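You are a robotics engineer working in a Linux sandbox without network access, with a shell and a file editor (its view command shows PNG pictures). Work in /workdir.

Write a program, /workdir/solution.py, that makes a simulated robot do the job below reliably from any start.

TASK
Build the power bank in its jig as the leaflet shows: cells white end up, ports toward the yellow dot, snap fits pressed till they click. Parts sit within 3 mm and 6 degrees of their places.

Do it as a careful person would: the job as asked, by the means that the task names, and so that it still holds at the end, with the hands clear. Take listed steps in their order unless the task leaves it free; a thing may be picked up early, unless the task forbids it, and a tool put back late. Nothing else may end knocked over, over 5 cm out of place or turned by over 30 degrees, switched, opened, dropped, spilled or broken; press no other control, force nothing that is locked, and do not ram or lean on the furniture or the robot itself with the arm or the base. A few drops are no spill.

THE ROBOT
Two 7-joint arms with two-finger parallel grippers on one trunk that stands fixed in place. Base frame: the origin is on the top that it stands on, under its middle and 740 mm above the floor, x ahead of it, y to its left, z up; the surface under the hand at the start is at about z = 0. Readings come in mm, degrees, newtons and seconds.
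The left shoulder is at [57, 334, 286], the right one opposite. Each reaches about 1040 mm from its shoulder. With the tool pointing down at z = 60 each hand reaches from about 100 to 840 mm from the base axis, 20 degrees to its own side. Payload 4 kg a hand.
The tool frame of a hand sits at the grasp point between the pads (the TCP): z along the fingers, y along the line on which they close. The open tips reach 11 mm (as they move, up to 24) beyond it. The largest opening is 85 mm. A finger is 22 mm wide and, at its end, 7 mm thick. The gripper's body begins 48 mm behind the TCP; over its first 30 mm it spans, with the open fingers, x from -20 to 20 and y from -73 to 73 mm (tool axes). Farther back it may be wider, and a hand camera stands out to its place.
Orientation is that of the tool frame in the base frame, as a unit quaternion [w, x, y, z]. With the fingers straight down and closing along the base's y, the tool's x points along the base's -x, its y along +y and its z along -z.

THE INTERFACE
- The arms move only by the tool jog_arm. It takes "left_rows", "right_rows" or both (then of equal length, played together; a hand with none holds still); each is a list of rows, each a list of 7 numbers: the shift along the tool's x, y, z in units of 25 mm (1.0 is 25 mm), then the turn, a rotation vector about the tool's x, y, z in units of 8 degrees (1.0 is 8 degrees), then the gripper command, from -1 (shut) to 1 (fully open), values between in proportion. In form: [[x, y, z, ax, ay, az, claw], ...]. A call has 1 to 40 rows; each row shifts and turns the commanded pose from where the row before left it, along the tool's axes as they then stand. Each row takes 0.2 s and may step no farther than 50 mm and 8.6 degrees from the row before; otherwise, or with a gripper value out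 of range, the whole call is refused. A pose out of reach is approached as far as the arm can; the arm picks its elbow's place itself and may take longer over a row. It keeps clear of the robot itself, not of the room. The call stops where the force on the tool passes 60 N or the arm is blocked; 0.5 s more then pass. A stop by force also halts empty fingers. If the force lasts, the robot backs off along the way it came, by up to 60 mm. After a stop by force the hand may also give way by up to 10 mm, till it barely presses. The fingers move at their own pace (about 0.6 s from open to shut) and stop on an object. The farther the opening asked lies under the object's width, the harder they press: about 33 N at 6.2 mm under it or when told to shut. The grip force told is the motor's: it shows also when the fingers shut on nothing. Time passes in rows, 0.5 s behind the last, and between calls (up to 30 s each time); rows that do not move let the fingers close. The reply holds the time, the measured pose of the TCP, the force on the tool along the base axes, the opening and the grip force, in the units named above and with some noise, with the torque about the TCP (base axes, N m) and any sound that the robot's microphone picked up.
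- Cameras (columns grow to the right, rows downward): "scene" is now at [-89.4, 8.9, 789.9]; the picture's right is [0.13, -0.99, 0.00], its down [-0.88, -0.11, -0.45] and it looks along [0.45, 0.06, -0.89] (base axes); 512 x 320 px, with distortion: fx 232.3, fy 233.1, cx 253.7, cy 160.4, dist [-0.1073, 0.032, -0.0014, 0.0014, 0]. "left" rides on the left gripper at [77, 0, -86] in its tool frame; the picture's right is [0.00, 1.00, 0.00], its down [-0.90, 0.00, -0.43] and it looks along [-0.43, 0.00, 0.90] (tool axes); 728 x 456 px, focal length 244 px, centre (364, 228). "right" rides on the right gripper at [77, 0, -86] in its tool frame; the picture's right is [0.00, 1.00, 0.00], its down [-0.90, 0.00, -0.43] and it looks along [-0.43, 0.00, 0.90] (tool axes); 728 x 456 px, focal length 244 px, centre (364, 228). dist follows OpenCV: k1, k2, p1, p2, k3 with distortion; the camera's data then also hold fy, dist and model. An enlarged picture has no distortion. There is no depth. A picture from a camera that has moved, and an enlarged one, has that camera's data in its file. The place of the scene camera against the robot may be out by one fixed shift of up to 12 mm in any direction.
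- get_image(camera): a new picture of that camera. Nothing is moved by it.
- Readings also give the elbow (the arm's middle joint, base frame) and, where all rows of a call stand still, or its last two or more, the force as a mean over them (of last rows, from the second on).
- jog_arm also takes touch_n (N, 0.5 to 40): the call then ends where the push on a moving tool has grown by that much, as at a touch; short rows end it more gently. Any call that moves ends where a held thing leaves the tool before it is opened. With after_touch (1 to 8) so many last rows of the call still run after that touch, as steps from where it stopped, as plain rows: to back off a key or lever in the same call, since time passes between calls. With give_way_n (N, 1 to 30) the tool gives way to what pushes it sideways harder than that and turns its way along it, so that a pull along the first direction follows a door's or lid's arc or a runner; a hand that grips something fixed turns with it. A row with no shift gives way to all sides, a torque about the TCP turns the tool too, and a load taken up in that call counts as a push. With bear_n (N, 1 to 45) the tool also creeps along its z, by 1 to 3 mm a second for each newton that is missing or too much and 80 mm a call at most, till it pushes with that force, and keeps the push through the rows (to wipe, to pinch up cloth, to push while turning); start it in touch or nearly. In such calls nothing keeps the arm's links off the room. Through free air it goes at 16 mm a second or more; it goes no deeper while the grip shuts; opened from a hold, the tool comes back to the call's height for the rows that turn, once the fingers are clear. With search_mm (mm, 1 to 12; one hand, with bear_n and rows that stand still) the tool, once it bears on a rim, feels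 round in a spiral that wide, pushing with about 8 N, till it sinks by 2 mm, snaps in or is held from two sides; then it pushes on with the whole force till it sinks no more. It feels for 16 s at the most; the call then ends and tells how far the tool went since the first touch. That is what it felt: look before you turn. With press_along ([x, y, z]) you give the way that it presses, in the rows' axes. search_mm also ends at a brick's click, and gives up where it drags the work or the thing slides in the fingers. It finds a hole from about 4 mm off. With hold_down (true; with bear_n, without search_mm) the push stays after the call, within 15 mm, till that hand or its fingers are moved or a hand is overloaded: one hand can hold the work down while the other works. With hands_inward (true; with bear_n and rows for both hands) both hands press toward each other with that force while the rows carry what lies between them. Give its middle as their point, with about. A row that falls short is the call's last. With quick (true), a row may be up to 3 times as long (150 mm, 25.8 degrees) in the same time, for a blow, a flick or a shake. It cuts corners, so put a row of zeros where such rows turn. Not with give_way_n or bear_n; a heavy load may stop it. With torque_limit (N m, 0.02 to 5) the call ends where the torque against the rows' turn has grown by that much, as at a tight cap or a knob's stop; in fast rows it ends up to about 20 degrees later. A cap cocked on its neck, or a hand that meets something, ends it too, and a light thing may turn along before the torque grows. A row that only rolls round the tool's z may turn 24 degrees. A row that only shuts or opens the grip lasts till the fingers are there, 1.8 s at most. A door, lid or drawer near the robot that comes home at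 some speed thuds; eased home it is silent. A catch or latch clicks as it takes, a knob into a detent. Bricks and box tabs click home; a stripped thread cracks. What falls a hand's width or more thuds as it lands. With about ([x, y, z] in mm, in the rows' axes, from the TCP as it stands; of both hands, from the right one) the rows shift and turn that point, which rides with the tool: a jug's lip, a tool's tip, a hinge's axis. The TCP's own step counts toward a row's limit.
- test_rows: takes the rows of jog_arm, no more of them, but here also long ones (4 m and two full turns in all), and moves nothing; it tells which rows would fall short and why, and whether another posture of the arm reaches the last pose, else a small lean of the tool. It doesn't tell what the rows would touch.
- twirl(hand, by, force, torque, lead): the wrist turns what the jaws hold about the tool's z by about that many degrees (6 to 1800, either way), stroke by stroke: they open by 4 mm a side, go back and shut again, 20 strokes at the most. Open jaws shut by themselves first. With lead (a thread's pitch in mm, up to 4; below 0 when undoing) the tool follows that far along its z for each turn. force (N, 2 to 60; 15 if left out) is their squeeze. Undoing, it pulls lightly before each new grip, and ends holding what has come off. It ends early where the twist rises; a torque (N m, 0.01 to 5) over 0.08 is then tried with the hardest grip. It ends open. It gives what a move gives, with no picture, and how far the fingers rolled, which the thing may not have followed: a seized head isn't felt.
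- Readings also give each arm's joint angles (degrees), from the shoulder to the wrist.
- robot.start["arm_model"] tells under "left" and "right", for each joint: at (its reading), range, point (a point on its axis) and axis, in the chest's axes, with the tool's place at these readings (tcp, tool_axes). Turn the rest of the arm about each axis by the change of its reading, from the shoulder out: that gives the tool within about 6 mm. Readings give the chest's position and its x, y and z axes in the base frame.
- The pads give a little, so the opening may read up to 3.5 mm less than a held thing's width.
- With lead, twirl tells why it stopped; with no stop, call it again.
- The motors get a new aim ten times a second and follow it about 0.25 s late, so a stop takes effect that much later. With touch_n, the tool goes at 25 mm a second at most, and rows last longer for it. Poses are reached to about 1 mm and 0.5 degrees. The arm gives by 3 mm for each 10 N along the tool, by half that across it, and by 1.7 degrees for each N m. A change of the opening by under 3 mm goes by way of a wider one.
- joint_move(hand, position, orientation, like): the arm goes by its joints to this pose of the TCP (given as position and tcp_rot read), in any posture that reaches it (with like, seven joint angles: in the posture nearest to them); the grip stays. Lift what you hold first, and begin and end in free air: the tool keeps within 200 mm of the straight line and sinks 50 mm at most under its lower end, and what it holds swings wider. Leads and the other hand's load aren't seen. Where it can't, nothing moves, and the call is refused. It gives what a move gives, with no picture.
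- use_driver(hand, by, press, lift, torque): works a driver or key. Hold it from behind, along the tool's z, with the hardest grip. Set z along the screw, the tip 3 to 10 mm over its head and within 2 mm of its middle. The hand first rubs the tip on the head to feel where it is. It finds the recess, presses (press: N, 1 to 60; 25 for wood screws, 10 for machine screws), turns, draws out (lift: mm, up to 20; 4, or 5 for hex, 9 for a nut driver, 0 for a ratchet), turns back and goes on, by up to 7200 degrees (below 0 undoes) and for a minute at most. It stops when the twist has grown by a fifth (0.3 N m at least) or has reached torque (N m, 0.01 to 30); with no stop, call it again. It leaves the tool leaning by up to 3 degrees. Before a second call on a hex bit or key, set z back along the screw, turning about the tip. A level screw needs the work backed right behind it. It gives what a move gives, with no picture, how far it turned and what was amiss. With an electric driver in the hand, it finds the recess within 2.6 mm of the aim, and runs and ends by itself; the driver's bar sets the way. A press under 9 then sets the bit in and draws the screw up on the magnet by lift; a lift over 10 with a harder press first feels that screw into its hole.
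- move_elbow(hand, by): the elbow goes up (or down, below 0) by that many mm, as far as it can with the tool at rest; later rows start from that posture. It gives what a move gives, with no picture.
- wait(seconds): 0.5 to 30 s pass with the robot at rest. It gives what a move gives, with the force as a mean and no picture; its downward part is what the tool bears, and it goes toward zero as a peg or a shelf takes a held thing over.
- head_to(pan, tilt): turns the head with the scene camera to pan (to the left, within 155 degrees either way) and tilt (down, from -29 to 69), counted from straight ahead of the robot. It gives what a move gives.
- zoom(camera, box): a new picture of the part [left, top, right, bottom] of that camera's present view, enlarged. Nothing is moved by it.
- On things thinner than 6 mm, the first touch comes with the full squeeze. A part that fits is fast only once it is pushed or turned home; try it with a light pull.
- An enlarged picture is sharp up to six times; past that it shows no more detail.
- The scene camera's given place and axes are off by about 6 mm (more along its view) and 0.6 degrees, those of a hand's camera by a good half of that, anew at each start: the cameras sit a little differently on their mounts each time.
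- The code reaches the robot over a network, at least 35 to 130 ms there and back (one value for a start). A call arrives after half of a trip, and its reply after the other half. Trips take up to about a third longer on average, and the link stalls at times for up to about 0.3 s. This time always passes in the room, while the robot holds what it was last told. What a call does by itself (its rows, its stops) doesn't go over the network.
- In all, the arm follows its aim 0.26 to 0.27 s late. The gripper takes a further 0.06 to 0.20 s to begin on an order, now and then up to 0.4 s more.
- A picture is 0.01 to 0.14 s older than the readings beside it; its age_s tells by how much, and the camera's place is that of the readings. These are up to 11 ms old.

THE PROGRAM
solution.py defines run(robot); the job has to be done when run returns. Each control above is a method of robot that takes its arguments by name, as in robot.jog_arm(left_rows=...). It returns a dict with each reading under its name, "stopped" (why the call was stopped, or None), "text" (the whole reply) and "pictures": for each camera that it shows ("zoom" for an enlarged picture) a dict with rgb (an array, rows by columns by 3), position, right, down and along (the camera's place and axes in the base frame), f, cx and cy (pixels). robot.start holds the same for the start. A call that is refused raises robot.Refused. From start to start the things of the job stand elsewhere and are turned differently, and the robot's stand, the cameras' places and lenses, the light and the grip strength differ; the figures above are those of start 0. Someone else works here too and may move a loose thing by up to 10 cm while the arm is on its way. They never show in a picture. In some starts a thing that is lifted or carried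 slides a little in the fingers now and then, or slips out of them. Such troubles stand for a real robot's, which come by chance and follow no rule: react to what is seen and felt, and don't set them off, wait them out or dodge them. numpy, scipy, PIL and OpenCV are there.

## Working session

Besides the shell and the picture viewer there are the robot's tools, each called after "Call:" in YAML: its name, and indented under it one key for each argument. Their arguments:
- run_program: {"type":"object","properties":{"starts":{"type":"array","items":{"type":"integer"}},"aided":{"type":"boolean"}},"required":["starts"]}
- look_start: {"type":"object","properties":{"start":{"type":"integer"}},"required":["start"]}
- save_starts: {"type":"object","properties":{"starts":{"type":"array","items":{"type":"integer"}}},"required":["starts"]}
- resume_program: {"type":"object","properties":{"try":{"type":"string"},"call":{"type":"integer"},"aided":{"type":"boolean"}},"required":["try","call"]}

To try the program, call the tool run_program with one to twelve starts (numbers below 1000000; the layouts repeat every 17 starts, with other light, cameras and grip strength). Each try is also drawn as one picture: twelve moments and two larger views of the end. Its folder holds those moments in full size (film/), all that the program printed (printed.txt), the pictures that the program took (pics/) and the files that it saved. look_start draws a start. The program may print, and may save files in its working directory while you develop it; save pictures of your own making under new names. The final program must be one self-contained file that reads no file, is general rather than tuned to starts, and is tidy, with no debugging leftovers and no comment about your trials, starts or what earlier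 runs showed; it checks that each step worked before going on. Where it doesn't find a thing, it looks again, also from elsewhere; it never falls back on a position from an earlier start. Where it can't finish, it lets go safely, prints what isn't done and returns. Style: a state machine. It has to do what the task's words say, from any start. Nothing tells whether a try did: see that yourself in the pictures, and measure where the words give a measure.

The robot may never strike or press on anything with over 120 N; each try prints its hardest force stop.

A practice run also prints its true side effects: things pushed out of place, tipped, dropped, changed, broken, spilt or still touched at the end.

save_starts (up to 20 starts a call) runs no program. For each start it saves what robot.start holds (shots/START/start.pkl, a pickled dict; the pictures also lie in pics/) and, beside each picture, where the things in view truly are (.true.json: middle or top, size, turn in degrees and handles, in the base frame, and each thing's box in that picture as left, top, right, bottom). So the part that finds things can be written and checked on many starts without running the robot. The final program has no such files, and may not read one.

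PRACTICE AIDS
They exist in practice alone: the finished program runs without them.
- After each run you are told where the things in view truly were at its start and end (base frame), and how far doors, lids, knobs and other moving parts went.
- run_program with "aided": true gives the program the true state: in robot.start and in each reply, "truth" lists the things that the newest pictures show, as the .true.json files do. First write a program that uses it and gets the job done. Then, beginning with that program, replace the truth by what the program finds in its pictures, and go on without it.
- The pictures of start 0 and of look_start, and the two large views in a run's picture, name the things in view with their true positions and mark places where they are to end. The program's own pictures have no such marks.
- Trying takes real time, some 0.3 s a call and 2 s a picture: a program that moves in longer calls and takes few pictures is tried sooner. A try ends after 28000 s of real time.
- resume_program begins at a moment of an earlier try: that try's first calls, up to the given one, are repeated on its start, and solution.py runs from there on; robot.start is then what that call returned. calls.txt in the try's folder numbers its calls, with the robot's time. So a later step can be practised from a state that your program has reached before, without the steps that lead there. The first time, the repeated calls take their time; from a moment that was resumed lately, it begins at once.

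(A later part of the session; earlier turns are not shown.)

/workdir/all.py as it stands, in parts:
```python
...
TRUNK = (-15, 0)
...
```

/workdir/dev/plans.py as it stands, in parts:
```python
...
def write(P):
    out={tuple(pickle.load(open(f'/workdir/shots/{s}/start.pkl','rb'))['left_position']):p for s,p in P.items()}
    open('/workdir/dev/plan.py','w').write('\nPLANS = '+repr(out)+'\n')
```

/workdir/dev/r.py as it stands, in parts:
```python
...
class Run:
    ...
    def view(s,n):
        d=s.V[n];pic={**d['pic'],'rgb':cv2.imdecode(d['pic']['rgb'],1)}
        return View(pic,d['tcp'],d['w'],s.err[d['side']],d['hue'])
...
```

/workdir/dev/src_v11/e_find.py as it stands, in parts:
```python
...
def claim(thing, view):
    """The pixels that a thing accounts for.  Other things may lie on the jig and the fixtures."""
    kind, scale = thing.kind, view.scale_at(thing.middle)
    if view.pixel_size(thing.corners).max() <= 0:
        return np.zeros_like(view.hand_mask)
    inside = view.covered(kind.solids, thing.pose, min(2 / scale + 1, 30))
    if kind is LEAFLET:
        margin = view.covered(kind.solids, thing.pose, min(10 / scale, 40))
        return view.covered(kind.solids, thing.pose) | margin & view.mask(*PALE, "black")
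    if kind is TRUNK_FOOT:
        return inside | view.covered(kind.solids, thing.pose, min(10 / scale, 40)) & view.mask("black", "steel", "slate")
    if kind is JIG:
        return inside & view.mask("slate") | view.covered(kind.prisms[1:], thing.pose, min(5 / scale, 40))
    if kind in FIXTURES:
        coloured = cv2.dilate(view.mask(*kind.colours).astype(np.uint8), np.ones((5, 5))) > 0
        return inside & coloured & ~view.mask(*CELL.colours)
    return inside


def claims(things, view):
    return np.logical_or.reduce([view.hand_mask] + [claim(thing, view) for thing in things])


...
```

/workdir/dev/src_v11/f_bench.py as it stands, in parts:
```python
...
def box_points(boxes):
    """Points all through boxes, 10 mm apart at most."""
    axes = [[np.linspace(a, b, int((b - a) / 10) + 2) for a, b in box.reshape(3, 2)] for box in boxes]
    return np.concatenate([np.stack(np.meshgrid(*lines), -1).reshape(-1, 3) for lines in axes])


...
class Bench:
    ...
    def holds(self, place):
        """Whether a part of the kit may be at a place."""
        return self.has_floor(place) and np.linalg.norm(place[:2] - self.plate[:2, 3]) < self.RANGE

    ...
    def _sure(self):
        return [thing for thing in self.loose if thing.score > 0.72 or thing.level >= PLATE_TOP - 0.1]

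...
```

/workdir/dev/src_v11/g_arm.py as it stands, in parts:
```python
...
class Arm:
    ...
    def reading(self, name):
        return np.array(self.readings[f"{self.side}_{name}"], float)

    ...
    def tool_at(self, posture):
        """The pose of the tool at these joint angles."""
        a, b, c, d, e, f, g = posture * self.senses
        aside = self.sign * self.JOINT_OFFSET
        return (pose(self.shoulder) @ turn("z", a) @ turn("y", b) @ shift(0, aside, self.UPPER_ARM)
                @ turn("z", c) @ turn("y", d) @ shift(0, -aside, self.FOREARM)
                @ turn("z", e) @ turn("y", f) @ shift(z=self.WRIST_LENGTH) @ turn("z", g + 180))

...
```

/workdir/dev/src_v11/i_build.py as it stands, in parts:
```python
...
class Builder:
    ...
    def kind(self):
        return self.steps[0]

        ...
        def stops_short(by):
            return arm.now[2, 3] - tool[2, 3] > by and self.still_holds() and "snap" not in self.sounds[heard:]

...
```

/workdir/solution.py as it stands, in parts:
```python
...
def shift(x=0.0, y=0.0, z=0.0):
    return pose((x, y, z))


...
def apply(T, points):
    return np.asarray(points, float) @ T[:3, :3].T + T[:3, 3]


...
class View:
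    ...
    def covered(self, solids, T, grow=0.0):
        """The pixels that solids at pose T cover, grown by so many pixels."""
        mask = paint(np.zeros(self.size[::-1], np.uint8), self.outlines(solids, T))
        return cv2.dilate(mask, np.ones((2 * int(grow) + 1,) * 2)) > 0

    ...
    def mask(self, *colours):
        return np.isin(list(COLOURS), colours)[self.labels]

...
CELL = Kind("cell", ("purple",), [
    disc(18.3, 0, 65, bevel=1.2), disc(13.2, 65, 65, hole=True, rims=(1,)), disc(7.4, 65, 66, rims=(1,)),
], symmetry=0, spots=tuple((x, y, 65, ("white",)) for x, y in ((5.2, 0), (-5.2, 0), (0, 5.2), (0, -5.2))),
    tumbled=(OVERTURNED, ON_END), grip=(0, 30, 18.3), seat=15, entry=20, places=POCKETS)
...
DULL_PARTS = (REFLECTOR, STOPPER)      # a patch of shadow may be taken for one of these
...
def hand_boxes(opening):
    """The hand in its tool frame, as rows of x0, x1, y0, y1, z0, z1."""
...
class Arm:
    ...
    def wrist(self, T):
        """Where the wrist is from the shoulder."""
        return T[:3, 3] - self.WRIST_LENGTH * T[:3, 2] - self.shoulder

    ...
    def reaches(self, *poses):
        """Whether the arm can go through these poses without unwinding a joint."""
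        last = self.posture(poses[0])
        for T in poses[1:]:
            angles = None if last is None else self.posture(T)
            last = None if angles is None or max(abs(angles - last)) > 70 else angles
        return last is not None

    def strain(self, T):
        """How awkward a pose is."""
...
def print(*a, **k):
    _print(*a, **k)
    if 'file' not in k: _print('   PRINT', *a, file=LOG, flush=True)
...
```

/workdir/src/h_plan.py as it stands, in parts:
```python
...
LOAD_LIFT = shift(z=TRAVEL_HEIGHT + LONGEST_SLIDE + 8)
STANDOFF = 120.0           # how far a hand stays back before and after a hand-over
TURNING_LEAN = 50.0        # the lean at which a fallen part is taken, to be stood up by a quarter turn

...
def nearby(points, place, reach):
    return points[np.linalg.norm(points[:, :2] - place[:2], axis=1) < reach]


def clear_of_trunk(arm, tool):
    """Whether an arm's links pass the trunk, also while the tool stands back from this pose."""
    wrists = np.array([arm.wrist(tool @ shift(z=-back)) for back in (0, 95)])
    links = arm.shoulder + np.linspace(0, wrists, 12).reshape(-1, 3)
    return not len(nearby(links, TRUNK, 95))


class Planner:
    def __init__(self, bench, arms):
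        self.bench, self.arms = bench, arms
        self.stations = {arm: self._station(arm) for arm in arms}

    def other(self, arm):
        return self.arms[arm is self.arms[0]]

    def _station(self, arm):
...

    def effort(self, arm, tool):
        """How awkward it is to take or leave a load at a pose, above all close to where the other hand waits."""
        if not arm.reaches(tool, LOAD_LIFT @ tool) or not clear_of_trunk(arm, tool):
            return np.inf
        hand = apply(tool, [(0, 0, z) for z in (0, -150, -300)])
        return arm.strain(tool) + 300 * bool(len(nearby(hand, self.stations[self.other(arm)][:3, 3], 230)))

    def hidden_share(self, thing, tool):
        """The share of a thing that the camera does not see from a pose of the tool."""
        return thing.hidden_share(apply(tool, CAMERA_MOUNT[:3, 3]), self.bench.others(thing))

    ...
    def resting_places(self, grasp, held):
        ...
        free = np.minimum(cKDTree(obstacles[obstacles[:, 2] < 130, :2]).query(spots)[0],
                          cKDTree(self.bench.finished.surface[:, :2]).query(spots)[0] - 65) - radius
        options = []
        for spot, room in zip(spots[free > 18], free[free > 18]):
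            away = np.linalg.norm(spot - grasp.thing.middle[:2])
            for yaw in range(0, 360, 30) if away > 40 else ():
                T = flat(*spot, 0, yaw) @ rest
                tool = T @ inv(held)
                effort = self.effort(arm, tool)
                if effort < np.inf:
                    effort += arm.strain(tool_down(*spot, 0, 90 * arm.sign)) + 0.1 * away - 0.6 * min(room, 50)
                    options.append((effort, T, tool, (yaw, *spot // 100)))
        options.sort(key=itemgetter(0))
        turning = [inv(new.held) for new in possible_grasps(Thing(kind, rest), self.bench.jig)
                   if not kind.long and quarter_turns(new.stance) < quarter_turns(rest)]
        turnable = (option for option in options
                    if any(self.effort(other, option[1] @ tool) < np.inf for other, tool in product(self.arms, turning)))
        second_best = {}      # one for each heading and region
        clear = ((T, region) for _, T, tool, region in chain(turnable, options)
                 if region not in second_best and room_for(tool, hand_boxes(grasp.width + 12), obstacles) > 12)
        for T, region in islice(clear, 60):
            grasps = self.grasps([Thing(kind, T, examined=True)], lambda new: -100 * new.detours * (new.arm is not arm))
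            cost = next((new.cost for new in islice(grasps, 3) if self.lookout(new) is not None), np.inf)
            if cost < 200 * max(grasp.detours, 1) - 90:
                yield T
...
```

```bash
cd /workdir; python3 - <<'EOF'
p='src/h_plan.py'
s=open(p).read()
old=s[s.index("    def effort(self, arm, tool):"):s.index("    def hidden_share(self, thing, tool):")]
new='''    def effort(self, arm, tool):
        """How awkward it is to take or leave a load at a pose, above all close to the trunk or the waiting hand."""
        if not arm.reaches(tool, LOAD_LIFT @ tool):
            return np.inf
        hand = apply(tool, [(0, 0, z) for z in (0, -150, -300)])
        return (arm.strain(tool) + CRAMPED * brushes_trunk(arm, tool)
                + 300 * bool(len(nearby(hand, self.stations[self.other(arm)][:3, 3], 230))))

'''
s=s.replace(old,new)
old=s[s.index("def clear_of_trunk("):s.index("class Planner:")]
new='''def brushes_trunk(arm, tool):
    """Whether an arm's links come close to the trunk, with the tool at a pose or standing back from it."""
    wrists = np.array([arm.wrist(tool @ shift(z=-back)) for back in (0, 95)])
    return bool(len(nearby(arm.shoulder + np.linspace(0, wrists, 12).reshape(-1, 3), TRUNK, 95)))


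'''
s=s.replace(old,new)
s=s.replace('''                effort = self.effort(arm, tool)
                if effort < np.inf:
                    effort +=''','''                effort = self.effort(arm, tool)
                if effort < CRAMPED:
                    effort +=''')
s=s.replace('''                    if any(self.effort(other, option[1] @ tool) < np.inf for other, tool in product(self.arms, turning)))''',
'''                    if any(self.effort(side, option[1] @ tool) < CRAMPED for side, tool in product(self.arms, turning)))''')
s=s.replace('''TURNING_LEAN = 50.0 ''','''CRAMPED = 500.0            # the cost of a pose that is taken only if there is no other
TURNING_LEAN = 50.0 ''')
open(p,'w').write(s)
EOF
cd dev; (timeout 170 python3 dry.py fallen "[103,119,169,171,178,148,199,80,57,185,165,161,163,166,170,175]" > /tmp/g1.txt 2>&1 &); timeout 170 python3 dry.py full "[12,8,5,10,14]" > /tmp/g3.txt 2>&1; cat /tmp/g1.txt /tmp/g3.txt; cd ..; dev/build.sh; awk 'length>121{print FILENAME": "FNR": "length}' solution.py; python3 -m pyflakes solution.py 2>&1 | head; python3 - <<'EOF'
import ast,re,collections
s=open('/workdir/solution.py').read();t=ast.parse(s)
w=collections.Counter(re.findall(r'\w+',s))
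names=set()
for n in ast.walk(t):
    if isinstance(n,(ast.FunctionDef,ast.ClassDef)): names.add(n.name)
    elif isinstance(n,ast.Name) and isinstance(n.ctx,ast.Store): names.add(n.id)
    elif isinstance(n,ast.Attribute) and isinstance(n.ctx,ast.Store): names.add(n.attr)
    elif isinstance(n,ast.alias): names.add(n.asname or n.name)
    elif isinstance(n,ast.arg): names.add(n.arg)
print('once:',[n for n in names if w[n]<2])
print(re.findall(r'.*(?:truth|open\(|pickle|imwrite|debug|TODO|trial|\brun \d).*',s))
EOF
```

```text
103 ok cell [ 481. -141.   33.] yaw -165 tilt 180 t=127 cpu=10 ex 3 det 2 ho 0 se 0 tr 0 
119 ok cell [444. -18.  33.] yaw 3 tilt 180 t=111 cpu=10 ex 3 det 2 ho 0 se 0 tr 0 
169 ok cell [425. -29.  33.] yaw 34 tilt 180 t=108 cpu=9 ex 3 det 2 ho 0 se 0 tr 0 
171 ok torch lens [331. -53.   8.] yaw -169 tilt 90 t=96 cpu=8 ex 3 det 2 ho 0 se 0 tr 0 ['hand-mat']
178 ok torch reflector [276.  51.   6.] yaw -102 tilt 180 t=132 cpu=14 ex 4 det 3 ho 0 se 0 tr 0 ['hand-mat']
148 ok cell [221. -18.  33.] yaw 148 tilt 180 t=184 cpu=15 ex 5 det 4 ho 0 se 0 tr 0 
199 ok cell [339.   6.   9.] yaw -118 tilt 90 t=193 cpu=13 ex 6 det 4 ho 0 se 0 tr 0 
80 ok dust stopper [188. 153.   8.] yaw -162 tilt 90 t=94 cpu=13 ex 3 det 2 ho 0 se 0 tr 0 
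57 ok cell [ 306. -104.    9.] yaw -89 tilt 90 t=106 cpu=6 ex 3 det 2 ho 0 se 0 tr 0 
185 ok cell [327. -43.   9.] yaw -75 tilt 90 t=107 cpu=7 ex 3 det 2 ho 0 se 0 tr 0 
165 ok torch lens [210.  46.   8.] yaw 25 tilt 90 t=102 cpu=8 ex 3 det 2 ho 0 se 0 tr 0 ['hand-mat']
161 ok charge board [300. -36.   7.] yaw -118 tilt 132 t=103 cpu=3 ex 2 det 1 ho 2 se 0 tr 1 
163 ok red cell holder [194.  40.   9.] yaw -98 tilt 159 t=97 cpu=3 ex 2 det 1 ho 1 se 0 tr 0 
166 ok bottom cap [530. 484.   7.] yaw 146 tilt 180 t=120 cpu=11 ex 3 det 2 ho 1 se 0 tr 0 
170 ok bottom cap [159. 187.  14.] yaw -66 tilt 90 t=95 cpu=6 ex 2 det 1 ho 1 se 0 tr 0 
175 ok top cap [445. -79.  14.] yaw -8 tilt 90 t=100 cpu=3 ex 2 det 1 ho 1 se 0 tr 0 
12 ok full t=483 cpu=32 ex 18 det 1 ho 0 se 0 tr 0 ['pole']
8 ok full t=514 cpu=32 ex 18 det 1 ho 0 se 0 tr 0 
5 ok full t=467 cpu=24 ex 17 det 0 ho 0 se 0 tr 0 ['arms', 'hand-foot of']
10 ok full t=500 cpu=33 ex 18 det 1 ho 0 se 0 tr 0 
14 ok full t=483 cpu=26 ex 18 det 1 ho 0 se 0 tr 0 
solution.py: 1903: 124
solution.py: 2093: 123
solution.py: 2360: 122
python3.13: No module named pyflakes
once: ['__post_init__']
[]
```

```bash
cd /workdir; awk 'length>120{print FNR": "$0}' solution.py; (cd /tmp/old; timeout 100 python3 dry.py full "[5]" > /tmp/g1.txt 2>&1 &); cd dev; timeout 100 python3 dry.py full 5 | grep -B1 -A1 '!!' | head -20; sleep 2; cat /tmp/g1.txt
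```

```text
850:         return inside | view.covered(kind.solids, thing.pose, min(10 / scale, 40)) & view.mask("black", "steel", "slate")
1194:         taken = claims(self.fixed + self.built + [thing for thing in self._sure() if thing.kind not in DULL_PARTS], view)
1428:             poses.append(self.tool_at(angles + (0, lean, 0, bend, 0, -(lean + bend) * np.cos(np.radians(angles[4])), 0)))
1849:         spots = np.array([spot for spot in np.mgrid[190:640:25, -700:700:25].reshape(2, -1).T if self.bench.holds(spot)])
1903:         other_hand = apply(other.aim if other_at is None else other_at, box_points(hand_boxes(other.width) + (-20, 20) * 3))
2093:         unmoved = [arm for arm in self.arms if np.array_equal(arm.reading("position"), self.start[f"{arm.side}_position"])]
2360:         if stops_short(12 if kind is CELL else min(kind.entry - 1.1, 2.4) + self.leeway):      # a cell drops in by itself
  226 advance -> CHOOSE cpu 0.0 
  228 !! arms joint choose right [158.  65. 131.] 91
  231 !! arms joint choose right [158.  65. 131.] 91
  231 !! arms jog choose right [158.  65. 113.] 92
  231 choose -> EXAMINE cpu 0.3 ('right', 'charge board [109.  53.   6.] yaw -103 tilt 0', 'yaw -103 lean -30 w 7 det 0 cost 232')
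  232 !! arms jog examine right [141.  60.  98.] 83
  232 !! arms jog examine right [125.  56.  84.] 79
  232 !! arms jog examine right [108.  51.  69.] 81
  234 examine -> CHOOSE cpu 0.0 
  234 choose -> TAKE cpu 0.1 ('right', 'charge board [109.  53.   6.] yaw -100 tilt 0', 'yaw -100 lean -30 w 7 det 0 cost 211')
  234 !! arms jog take right [108.  51.  69.] 79
  235 !! arms jog take right [107.  43.  55.] 93
  239 take -> CARRY cpu 0.1 
  239 !! hand-foot of jog carry right [104.  29.  82.] foot of the trunk [ 0.  0. 53.] yaw 0 tilt 0
  239 !! arms jog carry right [104.  29.  82.] 92
  240 !! arms jog carry right [104.  29. 119.] 87
  240 !! arms jog carry right [104.  29. 156.] 91
  252 carry -> INSERT cpu 0.3 
5 ok full t=467 cpu=25 ex 17 det 0 ho 0 se 0 tr 0 ['arms', 'hand-foot of']
```

```bash
cd /workdir; python3 - <<'EOF'
def sub(p,a,b):
    s=open(p).read(); assert s.count(a)==1,(p,a); open(p,'w').write(s.replace(a,b))
sub('src/e_find.py','''        return inside | view.covered(kind.solids, thing.pose, min(10 / scale, 40)) & view.mask("black", "steel", "slate")
''','''        margin = view.covered(kind.solids, thing.pose, min(10 / scale, 40))
        return inside | margin & view.mask("black", "steel", "slate")
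''')
sub('src/f_bench.py','''        taken = claims(self.fixed + self.built + [thing for thing in self._sure() if thing.kind not in DULL_PARTS], view)
''','''        known = self.fixed + self.built + [thing for thing in self._sure() if thing.kind not in DULL_PARTS]
        taken = claims(known, view)
''')
sub('src/g_arm.py','''            poses.append(self.tool_at(angles + (0, lean, 0, bend, 0, -(lean + bend) * np.cos(np.radians(angles[4])), 0)))
''','''            pitch = -(lean + bend) * np.cos(np.radians(angles[4]))
            poses.append(self.tool_at(angles + (0, lean, 0, bend, 0, pitch, 0)))
''')
sub('src/h_plan.py','''        spots = np.array([spot for spot in np.mgrid[190:640:25, -700:700:25].reshape(2, -1).T if self.bench.holds(spot)])
''','''        spots = np.array(list(filter(self.bench.holds, np.mgrid[190:640:25, -700:700:25].reshape(2, -1).T)))
''')
sub('src/h_plan.py','''        other_hand = apply(other.aim if other_at is None else other_at, box_points(hand_boxes(other.width) + (-20, 20) * 3))
''','''        other_hand = apply(other.aim if other_at is None else other_at,
                           box_points(hand_boxes(other.width) + (-20, 20) * 3))
''')
sub('src/i_build.py','''        unmoved = [arm for arm in self.arms if np.array_equal(arm.reading("position"), self.start[f"{arm.side}_position"])]
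''','''        unmoved = [arm for arm in self.arms
                   if np.array_equal(arm.reading("position"), self.start[f"{arm.side}_position"])]
''')
sub('src/i_build.py','''        if stops_short(12 if kind is CELL else min(kind.entry - 1.1, 2.4) + self.leeway):      # a cell drops in by itself
''','''        allowed = 12 if kind is CELL else min(kind.entry - 1.1, 2.4) + self.leeway      # a cell drops in by itself
        if stops_short(allowed):
''')
EOF
dev/build.sh; awk 'length>120{print FNR": "$0}' solution.py; cp -r src dev/src_v12; tail -5 solution.py; cd dev; timeout 60 python3 dry.py fallen "[57,160]"
```

```text
        return State.DONE


def run(robot):
    Builder(robot).run()
57 ok cell [ 306. -104.    9.] yaw -89 tilt 90 t=106 cpu=6 ex 3 det 2 ho 0 se 0 tr 0 
160 ok cell [ 169. -363.    9.] yaw 143 tilt 90 t=101 cpu=6 ex 3 det 2 ho 0 se 0 tr 0 
```

Call:
run_program:
  starts: [173,174,175,176,177,178,179,180,181,182,183,184]

```text
start 173: the program ran to its end; ended at 945 s after 688 calls; force stops 0; side effects: none; picture: runs/041_start173/film.png
truly, at the start (base frame, mm): purple cell middle [578.0, 460.0, 33.0], turned 108.0 degrees; purple cell middle [460.0, 404.0, 37.0], turned -37.0 degrees; purple cell middle [460.0, 372.0, 37.0], turned 16.0 degrees; purple cell middle [460.0, 339.0, 37.0], turned 69.0 degrees; purple cell middle [109.0, 162.0, 33.0], turned -82.0 degrees; purple cell middle [315.0, 180.0, 33.0], turned 83.0 degrees; red cell holder middle [296.0, 444.0, 9.0], turned 118.0 degrees; white bottom cap middle [173.0, 220.0, 7.0], turned -80.0 degrees; black cell holder middle [474.0, 144.0, 13.0], turned 129.0 degrees; charge board middle [195.0, -55.0, 13.0], turned -164.0 degrees; torch reflector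 middle [462.0, 59.0, 6.0], turned 6.0 degrees; teal sleeve middle [196.0, 62.0, 46.0], turned -135.0 degrees; white top cap middle [339.0, -227.0, 5.0], turned 92.0 degrees; orange button middle [285.0, 144.0, 5.0], turned 165.0 degrees; yellow torch lens middle [405.0, -109.0, 5.0], turned -124.0 degrees; dust stopper middle [456.0, -2.0, 7.0], turned -83.0 degrees
truly, at the end (base frame, mm): purple cell middle [380.0, 79.0, 60.0], turned 18.0 degrees; purple cell middle [380.0, 100.0, 60.0], turned -37.0 degrees; purple cell middle [380.0, 120.0, 60.0], turned 16.0 degrees; purple cell middle [380.0, 140.0, 60.0], turned -21.0 degrees; purple cell middle [380.0, 160.0, 60.0], turned -141.0 degrees; red cell holder middle [380.0, 130.0, 92.0], turned 90.0 degrees; white bottom cap middle [380.0, 130.0, 19.0], turned -90.0 degrees; black cell holder middle [380.0, 130.0, 35.0], turned 90.0 degrees; charge board middle [380.0, 130.0, 104.0], turned -90.0 degrees; torch reflector middle [380.0, 90.0, 104.0], turned -38.0 degrees; teal sleeve middle [380.0, 130.0, 65.0], turned -90.0 degrees; white top cap middle [380.0, 130.0, 113.0], turned -90.0 degrees; orange button middle [380.0, 122.0, 118.0], turned 166.0 degrees; yellow torch lens middle [380.0, 90.0, 118.0], turned -146.0 degrees; dust stopper middle [380.0, 172.0, 119.0], turned -90.0 degrees; dust stopper middle [380.0, 150.0, 119.0], turned -90.0 degrees
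INSERT: the cell stops 18.0 mm short of its seat
DETOUR: joint_move was refused: it found no way there; nothing moved
DETOUR: joint_move was refused: it found no way there; nothing moved
The power bank is built.

start 174: the program ran to its end; ended at 992 s after 689 calls; force stops 0; side effects: none; picture: runs/041_start174/film.png
truly, at the start (base frame, mm): purple cell middle [529.0, 258.0, 33.0], turned -72.0 degrees; purple cell middle [519.0, 208.0, 33.0], turned -162.0 degrees; purple cell middle [396.0, 224.0, 33.0], turned -108.0 degrees; purple cell middle [339.0, 166.0, 33.0], turned -123.0 degrees; purple cell middle [416.0, 183.0, 33.0], turned -130.0 degrees; purple cell middle [433.0, -106.0, 33.0], turned -159.0 degrees; red cell holder middle [293.0, 46.0, 9.0], turned 177.0 degrees; white bottom cap middle [243.0, -46.0, 7.0], turned -24.0 degrees; black cell holder middle [407.0, 338.0, 13.0], turned -148.0 degrees; charge board middle [356.0, -272.0, 15.0], turned 143.0 degrees; torch reflector middle [422.0, -396.0, 6.0], turned 77.0 degrees; teal sleeve middle [462.0, -206.0, 46.0], turned -76.0 degrees; white top cap middle [366.0, -401.0, 5.0], turned -92.0 degrees; orange button middle [418.0, -357.0, 5.0], turned 115.0 degrees; dust stopper middle [561.0, -310.0, 7.0], turned -73.0 degrees; dust stopper middle [414.0, -469.0, 7.0], turned -118.0 degrees
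truly, at the end (base frame, mm): purple cell middle [380.0, -101.0, 60.0], turned -138.0 degrees; purple cell middle [380.0, -121.0, 60.0], turned 174.0 degrees; purple cell middle [380.0, -60.0, 60.0], turned -125.0 degrees; purple cell middle [380.0, -39.0, 60.0], turned -167.0 degrees; purple cell middle [380.0, -80.0, 60.0], turned -174.0 degrees; purple cell middle [380.0, -19.0, 60.0], turned 135.0 degrees; red cell holder middle [380.0, -70.0, 92.0], turned 90.0 degrees; white bottom cap middle [380.0, -70.0, 19.0], turned -90.0 degrees; black cell holder middle [380.0, -70.0, 35.0], turned 90.0 degrees; charge board middle [380.0, -70.0, 104.0], turned -90.0 degrees; torch reflector middle [380.0, -110.0, 104.0], turned 122.0 degrees; teal sleeve middle [380.0, -70.0, 65.0], turned -90.0 degrees; white top cap middle [380.0, -70.0, 113.0], turned -90.0 degrees; orange button middle [380.0, -78.0, 118.0], turned -178.0 degrees; yellow torch lens middle [380.0, -110.0, 118.0], turned -145.0 degrees; dust stopper middle [380.0, -50.0, 119.0], turned -90.0 degrees
CARRY: stopped (right hand): the held thing left the tool; the commanded pose is now the measured one
INSERT: the dust stopper stops 2.6 mm short of its seat
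INSERT: the dust stopper stops 2.7 mm short of its seat
INSERT: the dust stopper stops 2.7 mm short of its seat
The power bank is built.

start 175: the program ran to its end; ended at 793 s after 574 calls; force stops 0; side effects: none; picture: runs/041_start175/film.png
truly, at the start (base frame, mm): purple cell middle [352.0, 363.0, 33.0], turned 35.0 degrees; purple cell middle [526.0, 332.0, 33.0], turned 125.0 degrees; purple cell middle [402.0, 310.0, 33.0], turned -12.0 degrees; purple cell middle [460.0, 239.0, 37.0], turned 69.0 degrees; purple cell middle [400.0, 207.0, 33.0], turned 174.0 degrees; purple cell middle [273.0, 17.0, 33.0], turned -14.0 degrees; red cell holder middle [211.0, 100.0, 9.0], turned -79.0 degrees; white bottom cap middle [139.0, 240.0, 7.0], turned -164.0 degrees; black cell holder middle [350.0, 170.0, 13.0], turned -180.0 degrees; charge board middle [108.0, 52.0, 7.0], turned 79.0 degrees; teal sleeve middle [431.0, -163.0, 46.0], turned 18.0 degrees; white top cap middle [356.0, -329.0, 5.0], turned -169.0 degrees; yellow torch lens middle [450.0, -12.0, 5.0], turned 141.0 degrees; dust stopper middle [494.0, 40.0, 7.0], turned 178.0 degrees; power bank leaflet middle [634.0, 30.0, 133.0], turned -90.0 degrees
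truly, at the end (base frame, mm): purple cell middle [380.0, 81.0, 60.0], turned -32.0 degrees; purple cell middle [380.0, -21.0, 60.0], turned 57.0 degrees; purple cell middle [380.0, 19.0, 60.0], turned -80.0 degrees; purple cell middle [380.0, 61.0, 60.0], turned 2.0 degrees; purple cell middle [380.0, 40.0, 60.0], turned 129.0 degrees; white bottom cap middle [380.0, 30.0, 19.0], turned 90.0 degrees; black cell holder middle [380.0, 30.0, 35.0], turned 90.0 degrees; charge board middle [380.0, 30.0, 104.0], turned -90.0 degrees; teal sleeve middle [380.0, 30.0, 65.0], turned 90.0 degrees; white top cap middle [380.0, 30.0, 115.0], turned -90.0 degrees; yellow torch lens middle [380.0, -10.0, 120.0], turned -83.0 degrees; dust stopper middle [380.0, 72.0, 121.0], turned -90.0 degrees; dust stopper middle [380.0, 50.0, 121.0], turned -90.0 degrees; board holder leaflet middle [429.0, 850.0, 133.0], turned -90.0 degrees; jaw block middle [190.0, 667.0, 9.0], turned -84.0 degrees
The power bank is built.

start 176: the program ran to its end; ended at 888 s after 634 calls; force stops 0; side effects: none; picture: runs/041_start176/film.png
truly, at the start (base frame, mm): purple cell middle [612.0, 265.0, 33.0], turned -42.0 degrees; purple cell middle [368.0, 117.0, 33.0], turned 15.0 degrees; purple cell middle [544.0, 188.0, 33.0], turned 27.0 degrees; purple cell middle [232.0, 61.0, 33.0], turned 152.0 degrees; purple cell middle [279.0, 33.0, 33.0], turned 158.0 degrees; purple cell middle [377.0, -244.0, 33.0], turned -51.0 degrees; red cell holder middle [232.0, 158.0, 9.0], turned -165.0 degrees; white bottom cap middle [177.0, -21.0, 7.0], turned 0.0 degrees; black cell holder middle [493.0, -54.0, 13.0], turned -101.0 degrees; charge board middle [382.0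, -432.0, 7.0], turned -90.0 degrees; teal sleeve middle [487.0, -327.0, 46.0], turned 83.0 degrees; white top cap middle [332.0, -427.0, 5.0], turned 103.0 degrees; orange button middle [315.0, 18.0, 5.0], turned 54.0 degrees; yellow torch lens middle [506.0, -224.0, 5.0], turned -113.0 degrees; dust stopper middle [337.0, -162.0, 7.0], turned -163.0 degrees; dust stopper middle [429.0, -437.0, 7.0], turned 81.0 degrees
truly, at the end (base frame, mm): purple cell middle [380.0, -59.0, 60.0], turned 38.0 degrees; purple cell middle [380.0, -39.0, 60.0], turned 5.0 degrees; purple cell middle [380.0, -121.0, 60.0], turned 135.0 degrees; purple cell middle [380.0, -80.0, 60.0], turned -13.0 degrees; red cell holder middle [380.0, -70.0, 92.0], turned -90.0 degrees; black cell holder middle [380.0, -70.0, 35.0], turned -90.0 degrees; charge board middle [380.0, -70.0, 104.0], turned -90.0 degrees; teal sleeve middle [380.0, -70.0, 65.0], turned 90.0 degrees; white top cap middle [380.0, -70.0, 113.0], turned -90.0 degrees; orange button middle [380.0, -78.0, 118.0], turned 144.0 degrees; yellow torch lens middle [380.0, -110.0, 118.0], turned -68.0 degrees; dust stopper middle [380.0, -28.0, 119.0], turned -90.0 degrees; dust stopper middle [380.0, -50.0, 119.0], turned 90.0 degrees; board holder leaflet middle [429.0, 750.0, 133.0], turned -90.0 degrees; jaw block middle [190.0, 567.0, 9.0], turned -84.0 degrees
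The power bank is built.

start 177: the program ran to its end; ended at 907 s after 617 calls; force stops 0; side effects: none; picture: runs/041_start177/film.png
truly, at the start (base frame, mm): purple cell middle [435.0, 290.0, 33.0], turned 176.0 degrees; purple cell middle [298.0, 242.0, 33.0], turned 72.0 degrees; purple cell middle [383.0, 136.0, 33.0], turned -162.0 degrees; purple cell middle [460.0, 139.0, 37.0], turned 69.0 degrees; purple cell middle [295.0, 125.0, 33.0], turned -133.0 degrees; purple cell middle [432.0, -29.0, 33.0], turned 95.0 degrees; red cell holder middle [247.0, -16.0, 9.0], turned -22.0 degrees; white bottom cap middle [155.0, 163.0, 7.0], turned -61.0 degrees; black cell holder middle [222.0, -113.0, 13.0], turned -13.0 degrees; charge board middle [240.0, -292.0, 10.0], turned 1.0 degrees; teal sleeve middle [460.0, -173.0, 46.0], turned -96.0 degrees; white top cap middle [466.0, -340.0, 5.0], turned -153.0 degrees; orange button middle [382.0, -191.0, 5.0], turned 81.0 degrees; yellow torch lens middle [315.0, -380.0, 5.0], turned -177.0 degrees; dust stopper middle [203.0, -164.0, 7.0], turned -70.0 degrees; dust stopper middle [368.0, -248.0, 7.0], turned -93.0 degrees
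truly, at the end (base frame, mm): purple cell middle [380.0, -101.0, 60.0], turned 109.0 degrees; purple cell middle [380.0, -19.0, 60.0], turned 27.0 degrees; purple cell middle [380.0, -80.0, 60.0], turned 153.0 degrees; purple cell middle [380.0, -60.0, 60.0], turned 24.0 degrees; purple cell middle [380.0, -40.0, 60.0], turned -156.0 degrees; purple cell middle [380.0, -121.0, 60.0], turned 72.0 degrees; red cell holder middle [380.0, -70.0, 92.0], turned -90.0 degrees; white bottom cap middle [380.0, -70.0, 19.0], turned -90.0 degrees; black cell holder middle [380.0, -70.0, 35.0], turned -90.0 degrees; charge board middle [380.0, -70.0, 104.0], turned -90.0 degrees; teal sleeve middle [380.0, -70.0, 65.0], turned -90.0 degrees; white top cap middle [380.0, -70.0, 113.0], turned -90.0 degrees; orange button middle [380.0, -78.0, 118.0], turned 126.0 degrees; yellow torch lens middle [380.0, -110.0, 118.0], turned -86.0 degrees; dust stopper middle [380.0, -50.0, 119.0], turned -90.0 degrees; dust stopper middle [380.0, -28.0, 119.0], turned -90.0 degrees
The power bank is built.

start 178: the program ran to its end; ended at 1294 s after 891 calls; force stops 0; side effects: none; picture: runs/041_start178/film.png
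truly, at the start (base frame, mm): purple cell middle [297.0, 327.0, 33.0], turned -171.0 degrees; purple cell middle [390.0, 246.0, 33.0], turned -102.0 degrees; purple cell middle [207.0, 217.0, 33.0], turned -171.0 degrees; purple cell middle [390.0, 147.0, 33.0], turned -159.0 degrees; purple cell middle [460.0, 156.0, 37.0], turned 122.0 degrees; purple cell middle [262.0, 82.0, 33.0], turned 27.0 degrees; red cell holder middle [558.0, 346.0, 9.0], turned -33.0 degrees; white bottom cap middle [299.0, 191.0, 7.0], turned 78.0 degrees; black cell holder middle [125.0, -37.0, 13.0], turned 63.0 degrees; charge board middle [172.0, -253.0, 7.0], turned -130.0 degrees; torch reflector middle [327.0, 86.0, 6.0], turned 171.0 degrees; teal sleeve middle [447.0, -80.0, 46.0], turned -102.0 degrees; white top cap middle [528.0, -359.0, 5.0], turned 153.0 degrees; orange button middle [419.0, -225.0, 5.0], turned -54.0 degrees; yellow torch lens middle [422.0, 25.0, 5.0], turned 36.0 degrees; dust stopper middle [300.0, -346.0, 7.0], turned 74.0 degrees
truly, at the end (base frame, mm): purple cell middle [380.0, 32.0, 60.0], turned -81.0 degrees; purple cell middle [380.0, -10.0, 60.0], turned -147.0 degrees; purple cell middle [380.0, -51.0, 60.0], turned -133.0 degrees; purple cell middle [380.0, -30.0, 60.0], turned 49.0 degrees; purple cell middle [380.0, -71.0, 60.0], turned 27.0 degrees; red cell holder middle [380.0, -20.0, 92.0], turned -90.0 degrees; white bottom cap middle [380.0, -20.0, 19.0], turned 90.0 degrees; charge board middle [380.0, -20.0, 104.0], turned -90.0 degrees; torch reflector middle [380.0, -60.0, 104.0], turned 6.0 degrees; teal sleeve middle [380.0, -20.0, 65.0], turned 90.0 degrees; white top cap middle [380.0, -20.0, 113.0], turned -90.0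 degrees; orange button middle [380.0, -28.0, 118.0], turned -10.0 degrees; yellow torch lens middle [380.0, -60.0, 118.0], turned 125.0 degrees; dust stopper middle [380.0, 0.0, 119.0], turned 90.0 degrees; dust stopper middle [380.0, 22.0, 119.0], turned -90.0 degrees; board holder leaflet middle [429.0, 801.0, 133.0], turned -90.0 degrees
INSERT: the cell stops 63.4 mm short of its seat
INSERT: the cell stops 19.0 mm short of its seat
CARRY: the torch reflector left the fingers
The torch reflector is not where it was seen.
The fingers did not shut on the torch reflector.
DETOUR: joint_move was refused: it found no way there; nothing moved
CARRY: stopped (right hand): the held thing left the tool; the commanded pose is now the measured one
The power bank is built.

start 179: the program ran to its end; ended at 903 s after 611 calls; force stops 0; side effects: none; picture: runs/041_start179/film.png
truly, at the start (base frame, mm): purple cell middle [520.0, 515.0, 33.0], turned 120.0 degrees; purple cell middle [401.0, 495.0, 33.0], turned -109.0 degrees; purple cell middle [323.0, 362.0, 33.0], turned 62.0 degrees; purple cell middle [460.0, 439.0, 37.0], turned 69.0 degrees; purple cell middle [320.0, 276.0, 33.0], turned -1.0 degrees; purple cell middle [311.0, 203.0, 33.0], turned 140.0 degrees; red cell holder middle [294.0, 602.0, 9.0], turned 134.0 degrees; white bottom cap middle [251.0, 373.0, 7.0], turned -109.0 degrees; black cell holder middle [456.0, 223.0, 13.0], turned -70.0 degrees; charge board middle [288.0, -178.0, 7.0], turned 80.0 degrees; torch reflector middle [333.0, -47.0, 6.0], turned -100.0 degrees; teal sleeve middle [430.0, 79.0, 46.0], turned -11.0 degrees; white top cap middle [169.0, 165.0, 5.0], turned -113.0 degrees; yellow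 torch lens middle [276.0, -89.0, 5.0], turned -136.0 degrees; dust stopper middle [461.0, 24.0, 7.0], turned -137.0 degrees; dust stopper middle [252.0, 199.0, 7.0], turned 26.0 degrees
truly, at the end (base frame, mm): purple cell middle [380.0, 179.0, 60.0], turned 30.0 degrees; purple cell middle [380.0, 200.0, 60.0], turned 161.0 degrees; purple cell middle [380.0, 260.0, 60.0], turned -6.0 degrees; purple cell middle [380.0, 220.0, 60.0], turned -21.0 degrees; purple cell middle [380.0, 281.0, 60.0], turned -68.0 degrees; purple cell middle [380.0, 240.0, 60.0], turned 87.0 degrees; red cell holder middle [380.0, 230.0, 92.0], turned 90.0 degrees; white bottom cap middle [380.0, 230.0, 19.0], turned -90.0 degrees; black cell holder middle [380.0, 230.0, 35.0], turned -90.0 degrees; charge board middle [380.0, 230.0, 104.0], turned -90.0 degrees; torch reflector middle [380.0, 190.0, 104.0], turned -76.0 degrees; teal sleeve middle [380.0, 230.0, 65.0], turned -90.0 degrees; white top cap middle [380.0, 230.0, 115.0], turned -90.0 degrees; orange button middle [380.0, 222.0, 120.0], turned 83.0 degrees; yellow torch lens middle [380.0, 190.0, 120.0], turned -135.0 degrees; dust stopper middle [380.0, 272.0, 121.0], turned -90.0 degrees
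The power bank is built.

start 180: the program ran to its end; ended at 1371 s after 939 calls; force stops 0; side effects: none; picture: runs/041_start180/film.png
truly, at the start (base frame, mm): purple cell middle [445.0, 245.0, 33.0], turned -130.0 degrees; purple cell middle [348.0, 35.0, 33.0], turned 136.0 degrees; purple cell middle [400.0, -27.0, 33.0], turned -146.0 degrees; purple cell middle [406.0, 44.0, 33.0], turned -80.0 degrees; purple cell middle [434.0, -204.0, 33.0], turned 137.0 degrees; purple cell middle [484.0, -215.0, 33.0], turned 21.0 degrees; red cell holder middle [216.0, 21.0, 9.0], turned 91.0 degrees; white bottom cap middle [162.0, -151.0, 7.0], turned -96.0 degrees; black cell holder middle [295.0, 219.0, 13.0], turned 96.0 degrees; charge board middle [356.0, -353.0, 7.0], turned -96.0 degrees; torch reflector middle [221.0, -294.0, 6.0], turned 52.0 degrees; teal sleeve middle [523.0, -459.0, 46.0], turned -57.0 degrees; white top cap middle [370.0, -534.0, 5.0], turned 86.0 degrees; orange button middle [487.0, -134.0, 5.0], turned -80.0 degrees; yellow torch lens middle [270.0, -277.0, 5.0], turned -5.0 degrees; dust stopper middle [209.0, -190.0, 7.0], turned 111.0 degrees
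truly, at the end (base frame, mm): purple cell middle [380.0, -160.0, 60.0], turned 162.0 degrees; purple cell middle [380.0, -201.0, 60.0], turned 114.0 degrees; purple cell middle [380.0, -180.0, 60.0], turned -168.0 degrees; purple cell middle [380.0, -222.0, 60.0], turned -125.0 degrees; purple cell middle [380.0, -118.0, 60.0], turned -132.0 degrees; purple cell middle [380.0, -139.0, 60.0], turned 89.0 degrees; red cell holder middle [380.0, -170.0, 92.0], turned 90.0 degrees; white bottom cap middle [380.0, -170.0, 19.0], turned -90.0 degrees; black cell holder middle [380.0, -170.0, 35.0], turned 90.0 degrees; charge board middle [380.0, -170.0, 104.0], turned -90.0 degrees; torch reflector middle [380.0, -210.0, 104.0], turned 142.0 degrees; teal sleeve middle [380.0, -170.0, 65.0], turned 90.0 degrees; white top cap middle [380.0, -170.0, 113.0], turned -90.0 degrees; orange button middle [380.0, -178.0, 118.0], turned -35.0 degrees; yellow torch lens middle [380.0, -210.0, 118.0], turned 89.0 degrees; dust stopper middle [380.0, -128.0, 119.0], turned 90.0 degrees
CARRY: stopped (left hand): the held thing left the tool; the commanded pose is now the measured one
The dust stopper is not where it was seen.
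DETOUR: joint_move was refused: it found no way there; nothing moved
DETOUR: joint_move was refused: it found no way there; nothing moved
CARRY: stopped (right hand): the held thing left the tool; the commanded pose is now the measured one
DETOUR: stopped (right hand): the held thing left the tool; the commanded pose is now the measured one
The power bank is built.

start 181: the program ran to its end; ended at 1099 s after 763 calls; force stops 0; side effects: none; picture: runs/041_start181/film.png
truly, at the start (base frame, mm): purple cell middle [374.0, 226.0, 33.0], turned 106.0 degrees; purple cell middle [375.0, 64.0, 33.0], turned 118.0 degrees; purple cell middle [585.0, 84.0, 33.0], turned -146.0 degrees; purple cell middle [510.0, 28.0, 33.0], turned -102.0 degrees; purple cell middle [460.0, 6.0, 37.0], turned 122.0 degrees; purple cell middle [407.0, -320.0, 33.0], turned -170.0 degrees; red cell holder middle [231.0, -168.0, 9.0], turned 55.0 degrees; white bottom cap middle [459.0, -214.0, 7.0], turned -82.0 degrees; black cell holder middle [183.0, 78.0, 13.0], turned 136.0 degrees; charge board middle [368.0, -500.0, 7.0], turned 107.0 degrees; torch reflector middle [471.0, -312.0, 6.0], turned -150.0 degrees; teal sleeve middle [478.0, -423.0, 46.0], turned -93.0 degrees; white top cap middle [170.0, -455.0, 5.0], turned -81.0 degrees; orange button middle [284.0, -537.0, 5.0], turned -56.0 degrees; yellow torch lens middle [285.0, -268.0, 5.0], turned 64.0 degrees; dust stopper middle [316.0, -393.0, 7.0], turned -49.0 degrees
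truly, at the end (base frame, mm): purple cell middle [380.0, -119.0, 60.0], turned 62.0 degrees; purple cell middle [380.0, -221.0, 60.0], turned 141.0 degrees; purple cell middle [380.0, -139.0, 60.0], turned -152.0 degrees; purple cell middle [380.0, -180.0, 60.0], turned -80.0 degrees; purple cell middle [380.0, -200.0, 60.0], turned 149.0 degrees; purple cell middle [380.0, -160.0, 60.0], turned -103.0 degrees; white bottom cap middle [380.0, -170.0, 19.0], turned -90.0 degrees; charge board middle [380.0, -170.0, 104.0], turned -90.0 degrees; torch reflector middle [380.0, -210.0, 104.0], turned -128.0 degrees; teal sleeve middle [380.0, -170.0, 65.0], turned -90.0 degrees; white top cap middle [380.0, -170.0, 115.0], turned -90.0 degrees; orange button middle [380.0, -178.0, 120.0], turned 61.0 degrees; yellow torch lens middle [380.0, -210.0, 120.0], turned 42.0 degrees; dust stopper middle [380.0, -150.0, 121.0], turned -90.0 degrees; dust stopper middle [380.0, -128.0, 121.0], turned 90.0 degrees; board holder leaflet middle [429.0, 650.0, 133.0], turned -90.0 degrees
CARRY: stopped (right hand): the held thing left the tool; the commanded pose is now the measured one
The dust stopper is not where it was seen.
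The dust stopper is not where it was seen.
DETOUR: joint_move was refused: it found no way there; nothing moved
DETOUR: joint_move was refused: it found no way there; nothing moved
DETOUR: joint_move was refused: it found no way there; nothing moved
DETOUR: joint_move was refused: it found no way there; nothing moved
The power bank is built.

start 182: the program ran to its end; ended at 1038 s after 733 calls; force stops 0; side effects: none; picture: runs/041_start182/film.png
truly, at the start (base frame, mm): purple cell middle [360.0, 337.0, 37.0], turned -90.0 degrees; purple cell middle [441.0, 309.0, 33.0], turned 130.0 degrees; purple cell middle [360.0, 272.0, 37.0], turned 16.0 degrees; purple cell middle [360.0, 239.0, 37.0], turned 69.0 degrees; purple cell middle [360.0, 206.0, 37.0], turned 122.0 degrees; purple cell middle [193.0, 83.0, 33.0], turned -88.0 degrees; red cell holder middle [20.0, 172.0, 9.0], turned -101.0 degrees; white bottom cap middle [228.0, 293.0, 7.0], turned 107.0 degrees; black cell holder middle [142.0, 235.0, 13.0], turned 102.0 degrees; charge board middle [300.0, 32.0, 19.0], turned -2.0 degrees; teal sleeve middle [401.0, 33.0, 46.0], turned 97.0 degrees; white top cap middle [334.0, -150.0, 5.0], turned 0.0 degrees; dust stopper middle [322.0, -303.0, 7.0], turned 9.0 degrees; power bank leaflet middle [534.0, 30.0, 133.0], turned -90.0 degrees
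truly, at the end (base frame, mm): purple cell middle [280.0, -1.0, 60.0], turned 180.0 degrees; purple cell middle [280.0, -21.0, 60.0], turned 62.0 degrees; purple cell middle [280.0, 40.0, 60.0], turned 16.0 degrees; purple cell middle [280.0, 60.0, 60.0], turned 69.0 degrees; purple cell middle [280.0, 81.0, 60.0], turned 77.0 degrees; charge board middle [280.0, 30.0, 104.0], turned -90.0 degrees; teal sleeve middle [280.0, 30.0, 65.0], turned 90.0 degrees; white top cap middle [280.0, 30.0, 115.0], turned -90.0 degrees; orange button middle [280.0, 22.0, 120.0], turned -62.0 degrees; yellow torch lens middle [280.0, -10.0, 120.0], turned 97.0 degrees; dust stopper middle [280.0, 50.0, 121.0], turned 90.0 degrees; dust stopper middle [280.0, 72.0, 121.0], turned -90.0 degrees; board holder leaflet middle [329.0, 850.0, 133.0], turned -90.0 degrees
The power bank is built.

start 183: the program ran to its end; ended at 1073 s after 764 calls; force stops 0; side effects: none; picture: runs/041_start183/film.png
truly, at the start (base frame, mm): purple cell middle [276.0, 351.0, 33.0], turned 97.0 degrees; purple cell middle [460.0, 404.0, 37.0], turned -37.0 degrees; purple cell middle [208.0, 376.0, 33.0], turned -62.0 degrees; purple cell middle [391.0, 235.0, 33.0], turned 157.0 degrees; purple cell middle [302.0, 228.0, 33.0], turned 74.0 degrees; purple cell middle [490.0, 120.0, 33.0], turned 121.0 degrees; red cell holder middle [222.0, 70.0, 9.0], turned -85.0 degrees; white bottom cap middle [544.0, 554.0, 7.0], turned -163.0 degrees; black cell holder middle [173.0, 277.0, 13.0], turned -81.0 degrees; charge board middle [355.0, -276.0, 17.0], turned 19.0 degrees; torch reflector middle [502.0, -136.0, 6.0], turned -167.0 degrees; teal sleeve middle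 [437.0, -96.0, 46.0], turned -74.0 degrees; white top cap middle [355.0, -287.0, 5.0], turned 149.0 degrees; orange button middle [356.0, -178.0, 5.0], turned -8.0 degrees; yellow torch lens middle [142.0, 76.0, 5.0], turned -7.0 degrees; dust stopper middle [432.0, 108.0, 7.0], turned -53.0 degrees
truly, at the end (base frame, mm): purple cell middle [380.0, 160.0, 60.0], turned -173.0 degrees; purple cell middle [381.0, 99.0, 60.0], turned -127.0 degrees; purple cell middle [380.0, 182.0, 60.0], turned 6.0 degrees; purple cell middle [380.0, 120.0, 60.0], turned 112.0 degrees; purple cell middle [380.0, 140.0, 60.0], turned 29.0 degrees; purple cell middle [380.0, 79.0, 60.0], turned 76.0 degrees; red cell holder middle [380.0, 130.0, 92.0], turned -90.0 degrees; white bottom cap middle [380.0, 130.0, 19.0], turned 90.0 degrees; charge board middle [380.0, 130.0, 104.0], turned -90.0 degrees; torch reflector middle [380.0, 90.0, 104.0], turned -100.0 degrees; teal sleeve middle [380.0, 130.0, 65.0], turned -90.0 degrees; white top cap middle [380.0, 130.0, 113.0], turned -90.0 degrees; orange button middle [380.0, 122.0, 118.0], turned 37.0 degrees; yellow torch lens middle [380.0, 90.0, 118.0], turned -7.0 degrees; dust stopper middle [380.0, 172.0, 119.0], turned -90.0 degrees; dust stopper middle [380.0, 150.0, 119.0], turned -90.0 degrees
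CARRY: stopped (right hand): the held thing left the tool; the commanded pose is now the measured one
The dust stopper is not where it was seen.
The power bank is built.

start 184: the program ran to its end; ended at 760 s after 540 calls; force stops 0; side effects: none; picture: runs/041_start184/film.png
truly, at the start (base frame, mm): purple cell middle [217.0, 170.0, 33.0], turned 131.0 degrees; purple cell middle [508.0, 158.0, 33.0], turned 19.0 degrees; purple cell middle [581.0, 122.0, 33.0], turned 19.0 degrees; purple cell middle [153.0, 20.0, 33.0], turned -55.0 degrees; purple cell middle [460.0, 56.0, 37.0], turned 122.0 degrees; purple cell middle [305.0, -186.0, 33.0], turned 24.0 degrees; red cell holder middle [307.0, 193.0, 9.0], turned -135.0 degrees; white bottom cap middle [202.0, -94.0, 7.0], turned 19.0 degrees; black cell holder middle [221.0, 70.0, 13.0], turned -177.0 degrees; charge board middle [333.0, -363.0, 13.0], turned -91.0 degrees; torch reflector middle [443.0, -208.0, 6.0], turned -55.0 degrees; teal sleeve middle [381.0, -531.0, 46.0], turned 118.0 degrees; white top cap middle [462.0, -376.0, 5.0], turned -70.0 degrees; yellow torch lens middle [420.0, -260.0, 5.0], turned 127.0 degrees; dust stopper middle [474.0, -286.0, 7.0], turned 116.0 degrees; power bank leaflet middle [618.0, -125.0, 133.0], turned -92.0 degrees
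truly, at the end (base frame, mm): purple cell middle [380.0, -110.0, 60.0], turned 131.0 degrees; purple cell middle [380.0, -171.0, 60.0], turned -26.0 degrees; purple cell middle [541.0, 251.0, 33.0], turned 49.0 degrees; purple cell middle [380.0, -89.0, 60.0], turned -101.0 degrees; purple cell middle [380.0, -151.0, 60.0], turned 77.0 degrees; purple cell middle [380.0, -130.0, 60.0], turned 72.0 degrees; red cell holder middle [307.0, 193.0, 9.0], turned -135.0 degrees; white bottom cap middle [380.0, -120.0, 19.0], turned 90.0 degrees; black cell holder middle [380.0, -120.0, 35.0], turned 90.0 degrees; charge board middle [333.0, -363.0, 13.0], turned -91.0 degrees; torch reflector middle [443.0, -208.0, 6.0], turned -55.0 degrees; teal sleeve middle [381.0, -531.0, 46.0], turned 118.0 degrees; white top cap middle [462.0, -376.0, 5.0], turned -70.0 degrees; orange button middle [188.0, -477.0, 5.0], turned 47.0 degrees; yellow torch lens middle [420.0, -260.0, 5.0], turned 127.0 degrees; dust stopper middle [474.0, -286.0, 7.0], turned 116.0 degrees
INSERT: the cell stops 65.9 mm short of its seat
INSERT: the cell stops 65.8 mm short of its seat
INSERT: the cell stops 65.8 mm short of its seat
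INSERT: the cell stops 65.7 mm short of its seat
INSERT: the cell stops 65.8 mm short of its seat
INSERT: the cell stops 65.7 mm short of its seat
INSERT: the cell stops 65.6 mm short of its seat
INSERT: the cell stops 65.7 mm short of its seat
INSERT: the cell stops 65.9 mm short of its seat
INSERT: the cell stops 65.8 mm short of its seat
INSERT: the cell stops 65.5 mm short of its seat
INSERT: the cell stops 65.8 mm short of its seat
Not built in: cell, cell, red cell holder, charge board, torch reflector, sleeve, top cap, torch lens, button, dust stopper, dust stopper.
```

```bash
cd /workdir/runs/041_start184; ls; ls pics | wc -l; ls pics | head -8; cat printed.txt | head -3; wc -l calls.txt; grep -n "zoom" calls.txt | sed -n 28,60p | cut -c1-200
```

```text
calls.txt
film
film.png
pics
printed.txt
solution.py
140
000_left.json
000_left.png
000_right.json
000_right.png
000_scene.json
000_scene.png
004_zoom.json
004_zoom.png
INSERT: the cell stops 65.9 mm short of its seat
INSERT: the cell stops 65.8 mm short of its seat
INSERT: the cell stops 65.8 mm short of its seat
540 calls.txt
170:170 280.9 s zoom
182:182 297.4 s zoom
192:192 312.9 s zoom
197:197 317.7 s zoom
202:202 321.8 s zoom
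210:210 331.9 s zoom
213:213 335.4 s zoom
224:224 350.5 s zoom
232:232 364.5 s zoom
237:237 369.4 s zoom
242:242 373.5 s zoom
251:251 383.8 s zoom
254:254 386.4 s zoom
264:264 399.7 s zoom
273:273 414.9 s zoom
278:278 419.7 s zoom
283:283 423.8 s zoom
288:288 428.8 s zoom
299:299 444.6 s zoom
302:302 447.1 s zoom
318:318 466.3 s zoom
327:327 475.9 s zoom
344:344 503.3 s zoom
347:347 505.8 s zoom
361:361 524.1 s zoom
371:371 534.5 s zoom
381:381 544.7 s zoom
399:399 572.0 s zoom
402:402 574.6 s zoom
413:413 590.6 s zoom
423:423 601.0 s zoom
433:433 612.0 s zoom
452:452 640.2 s zoom
```

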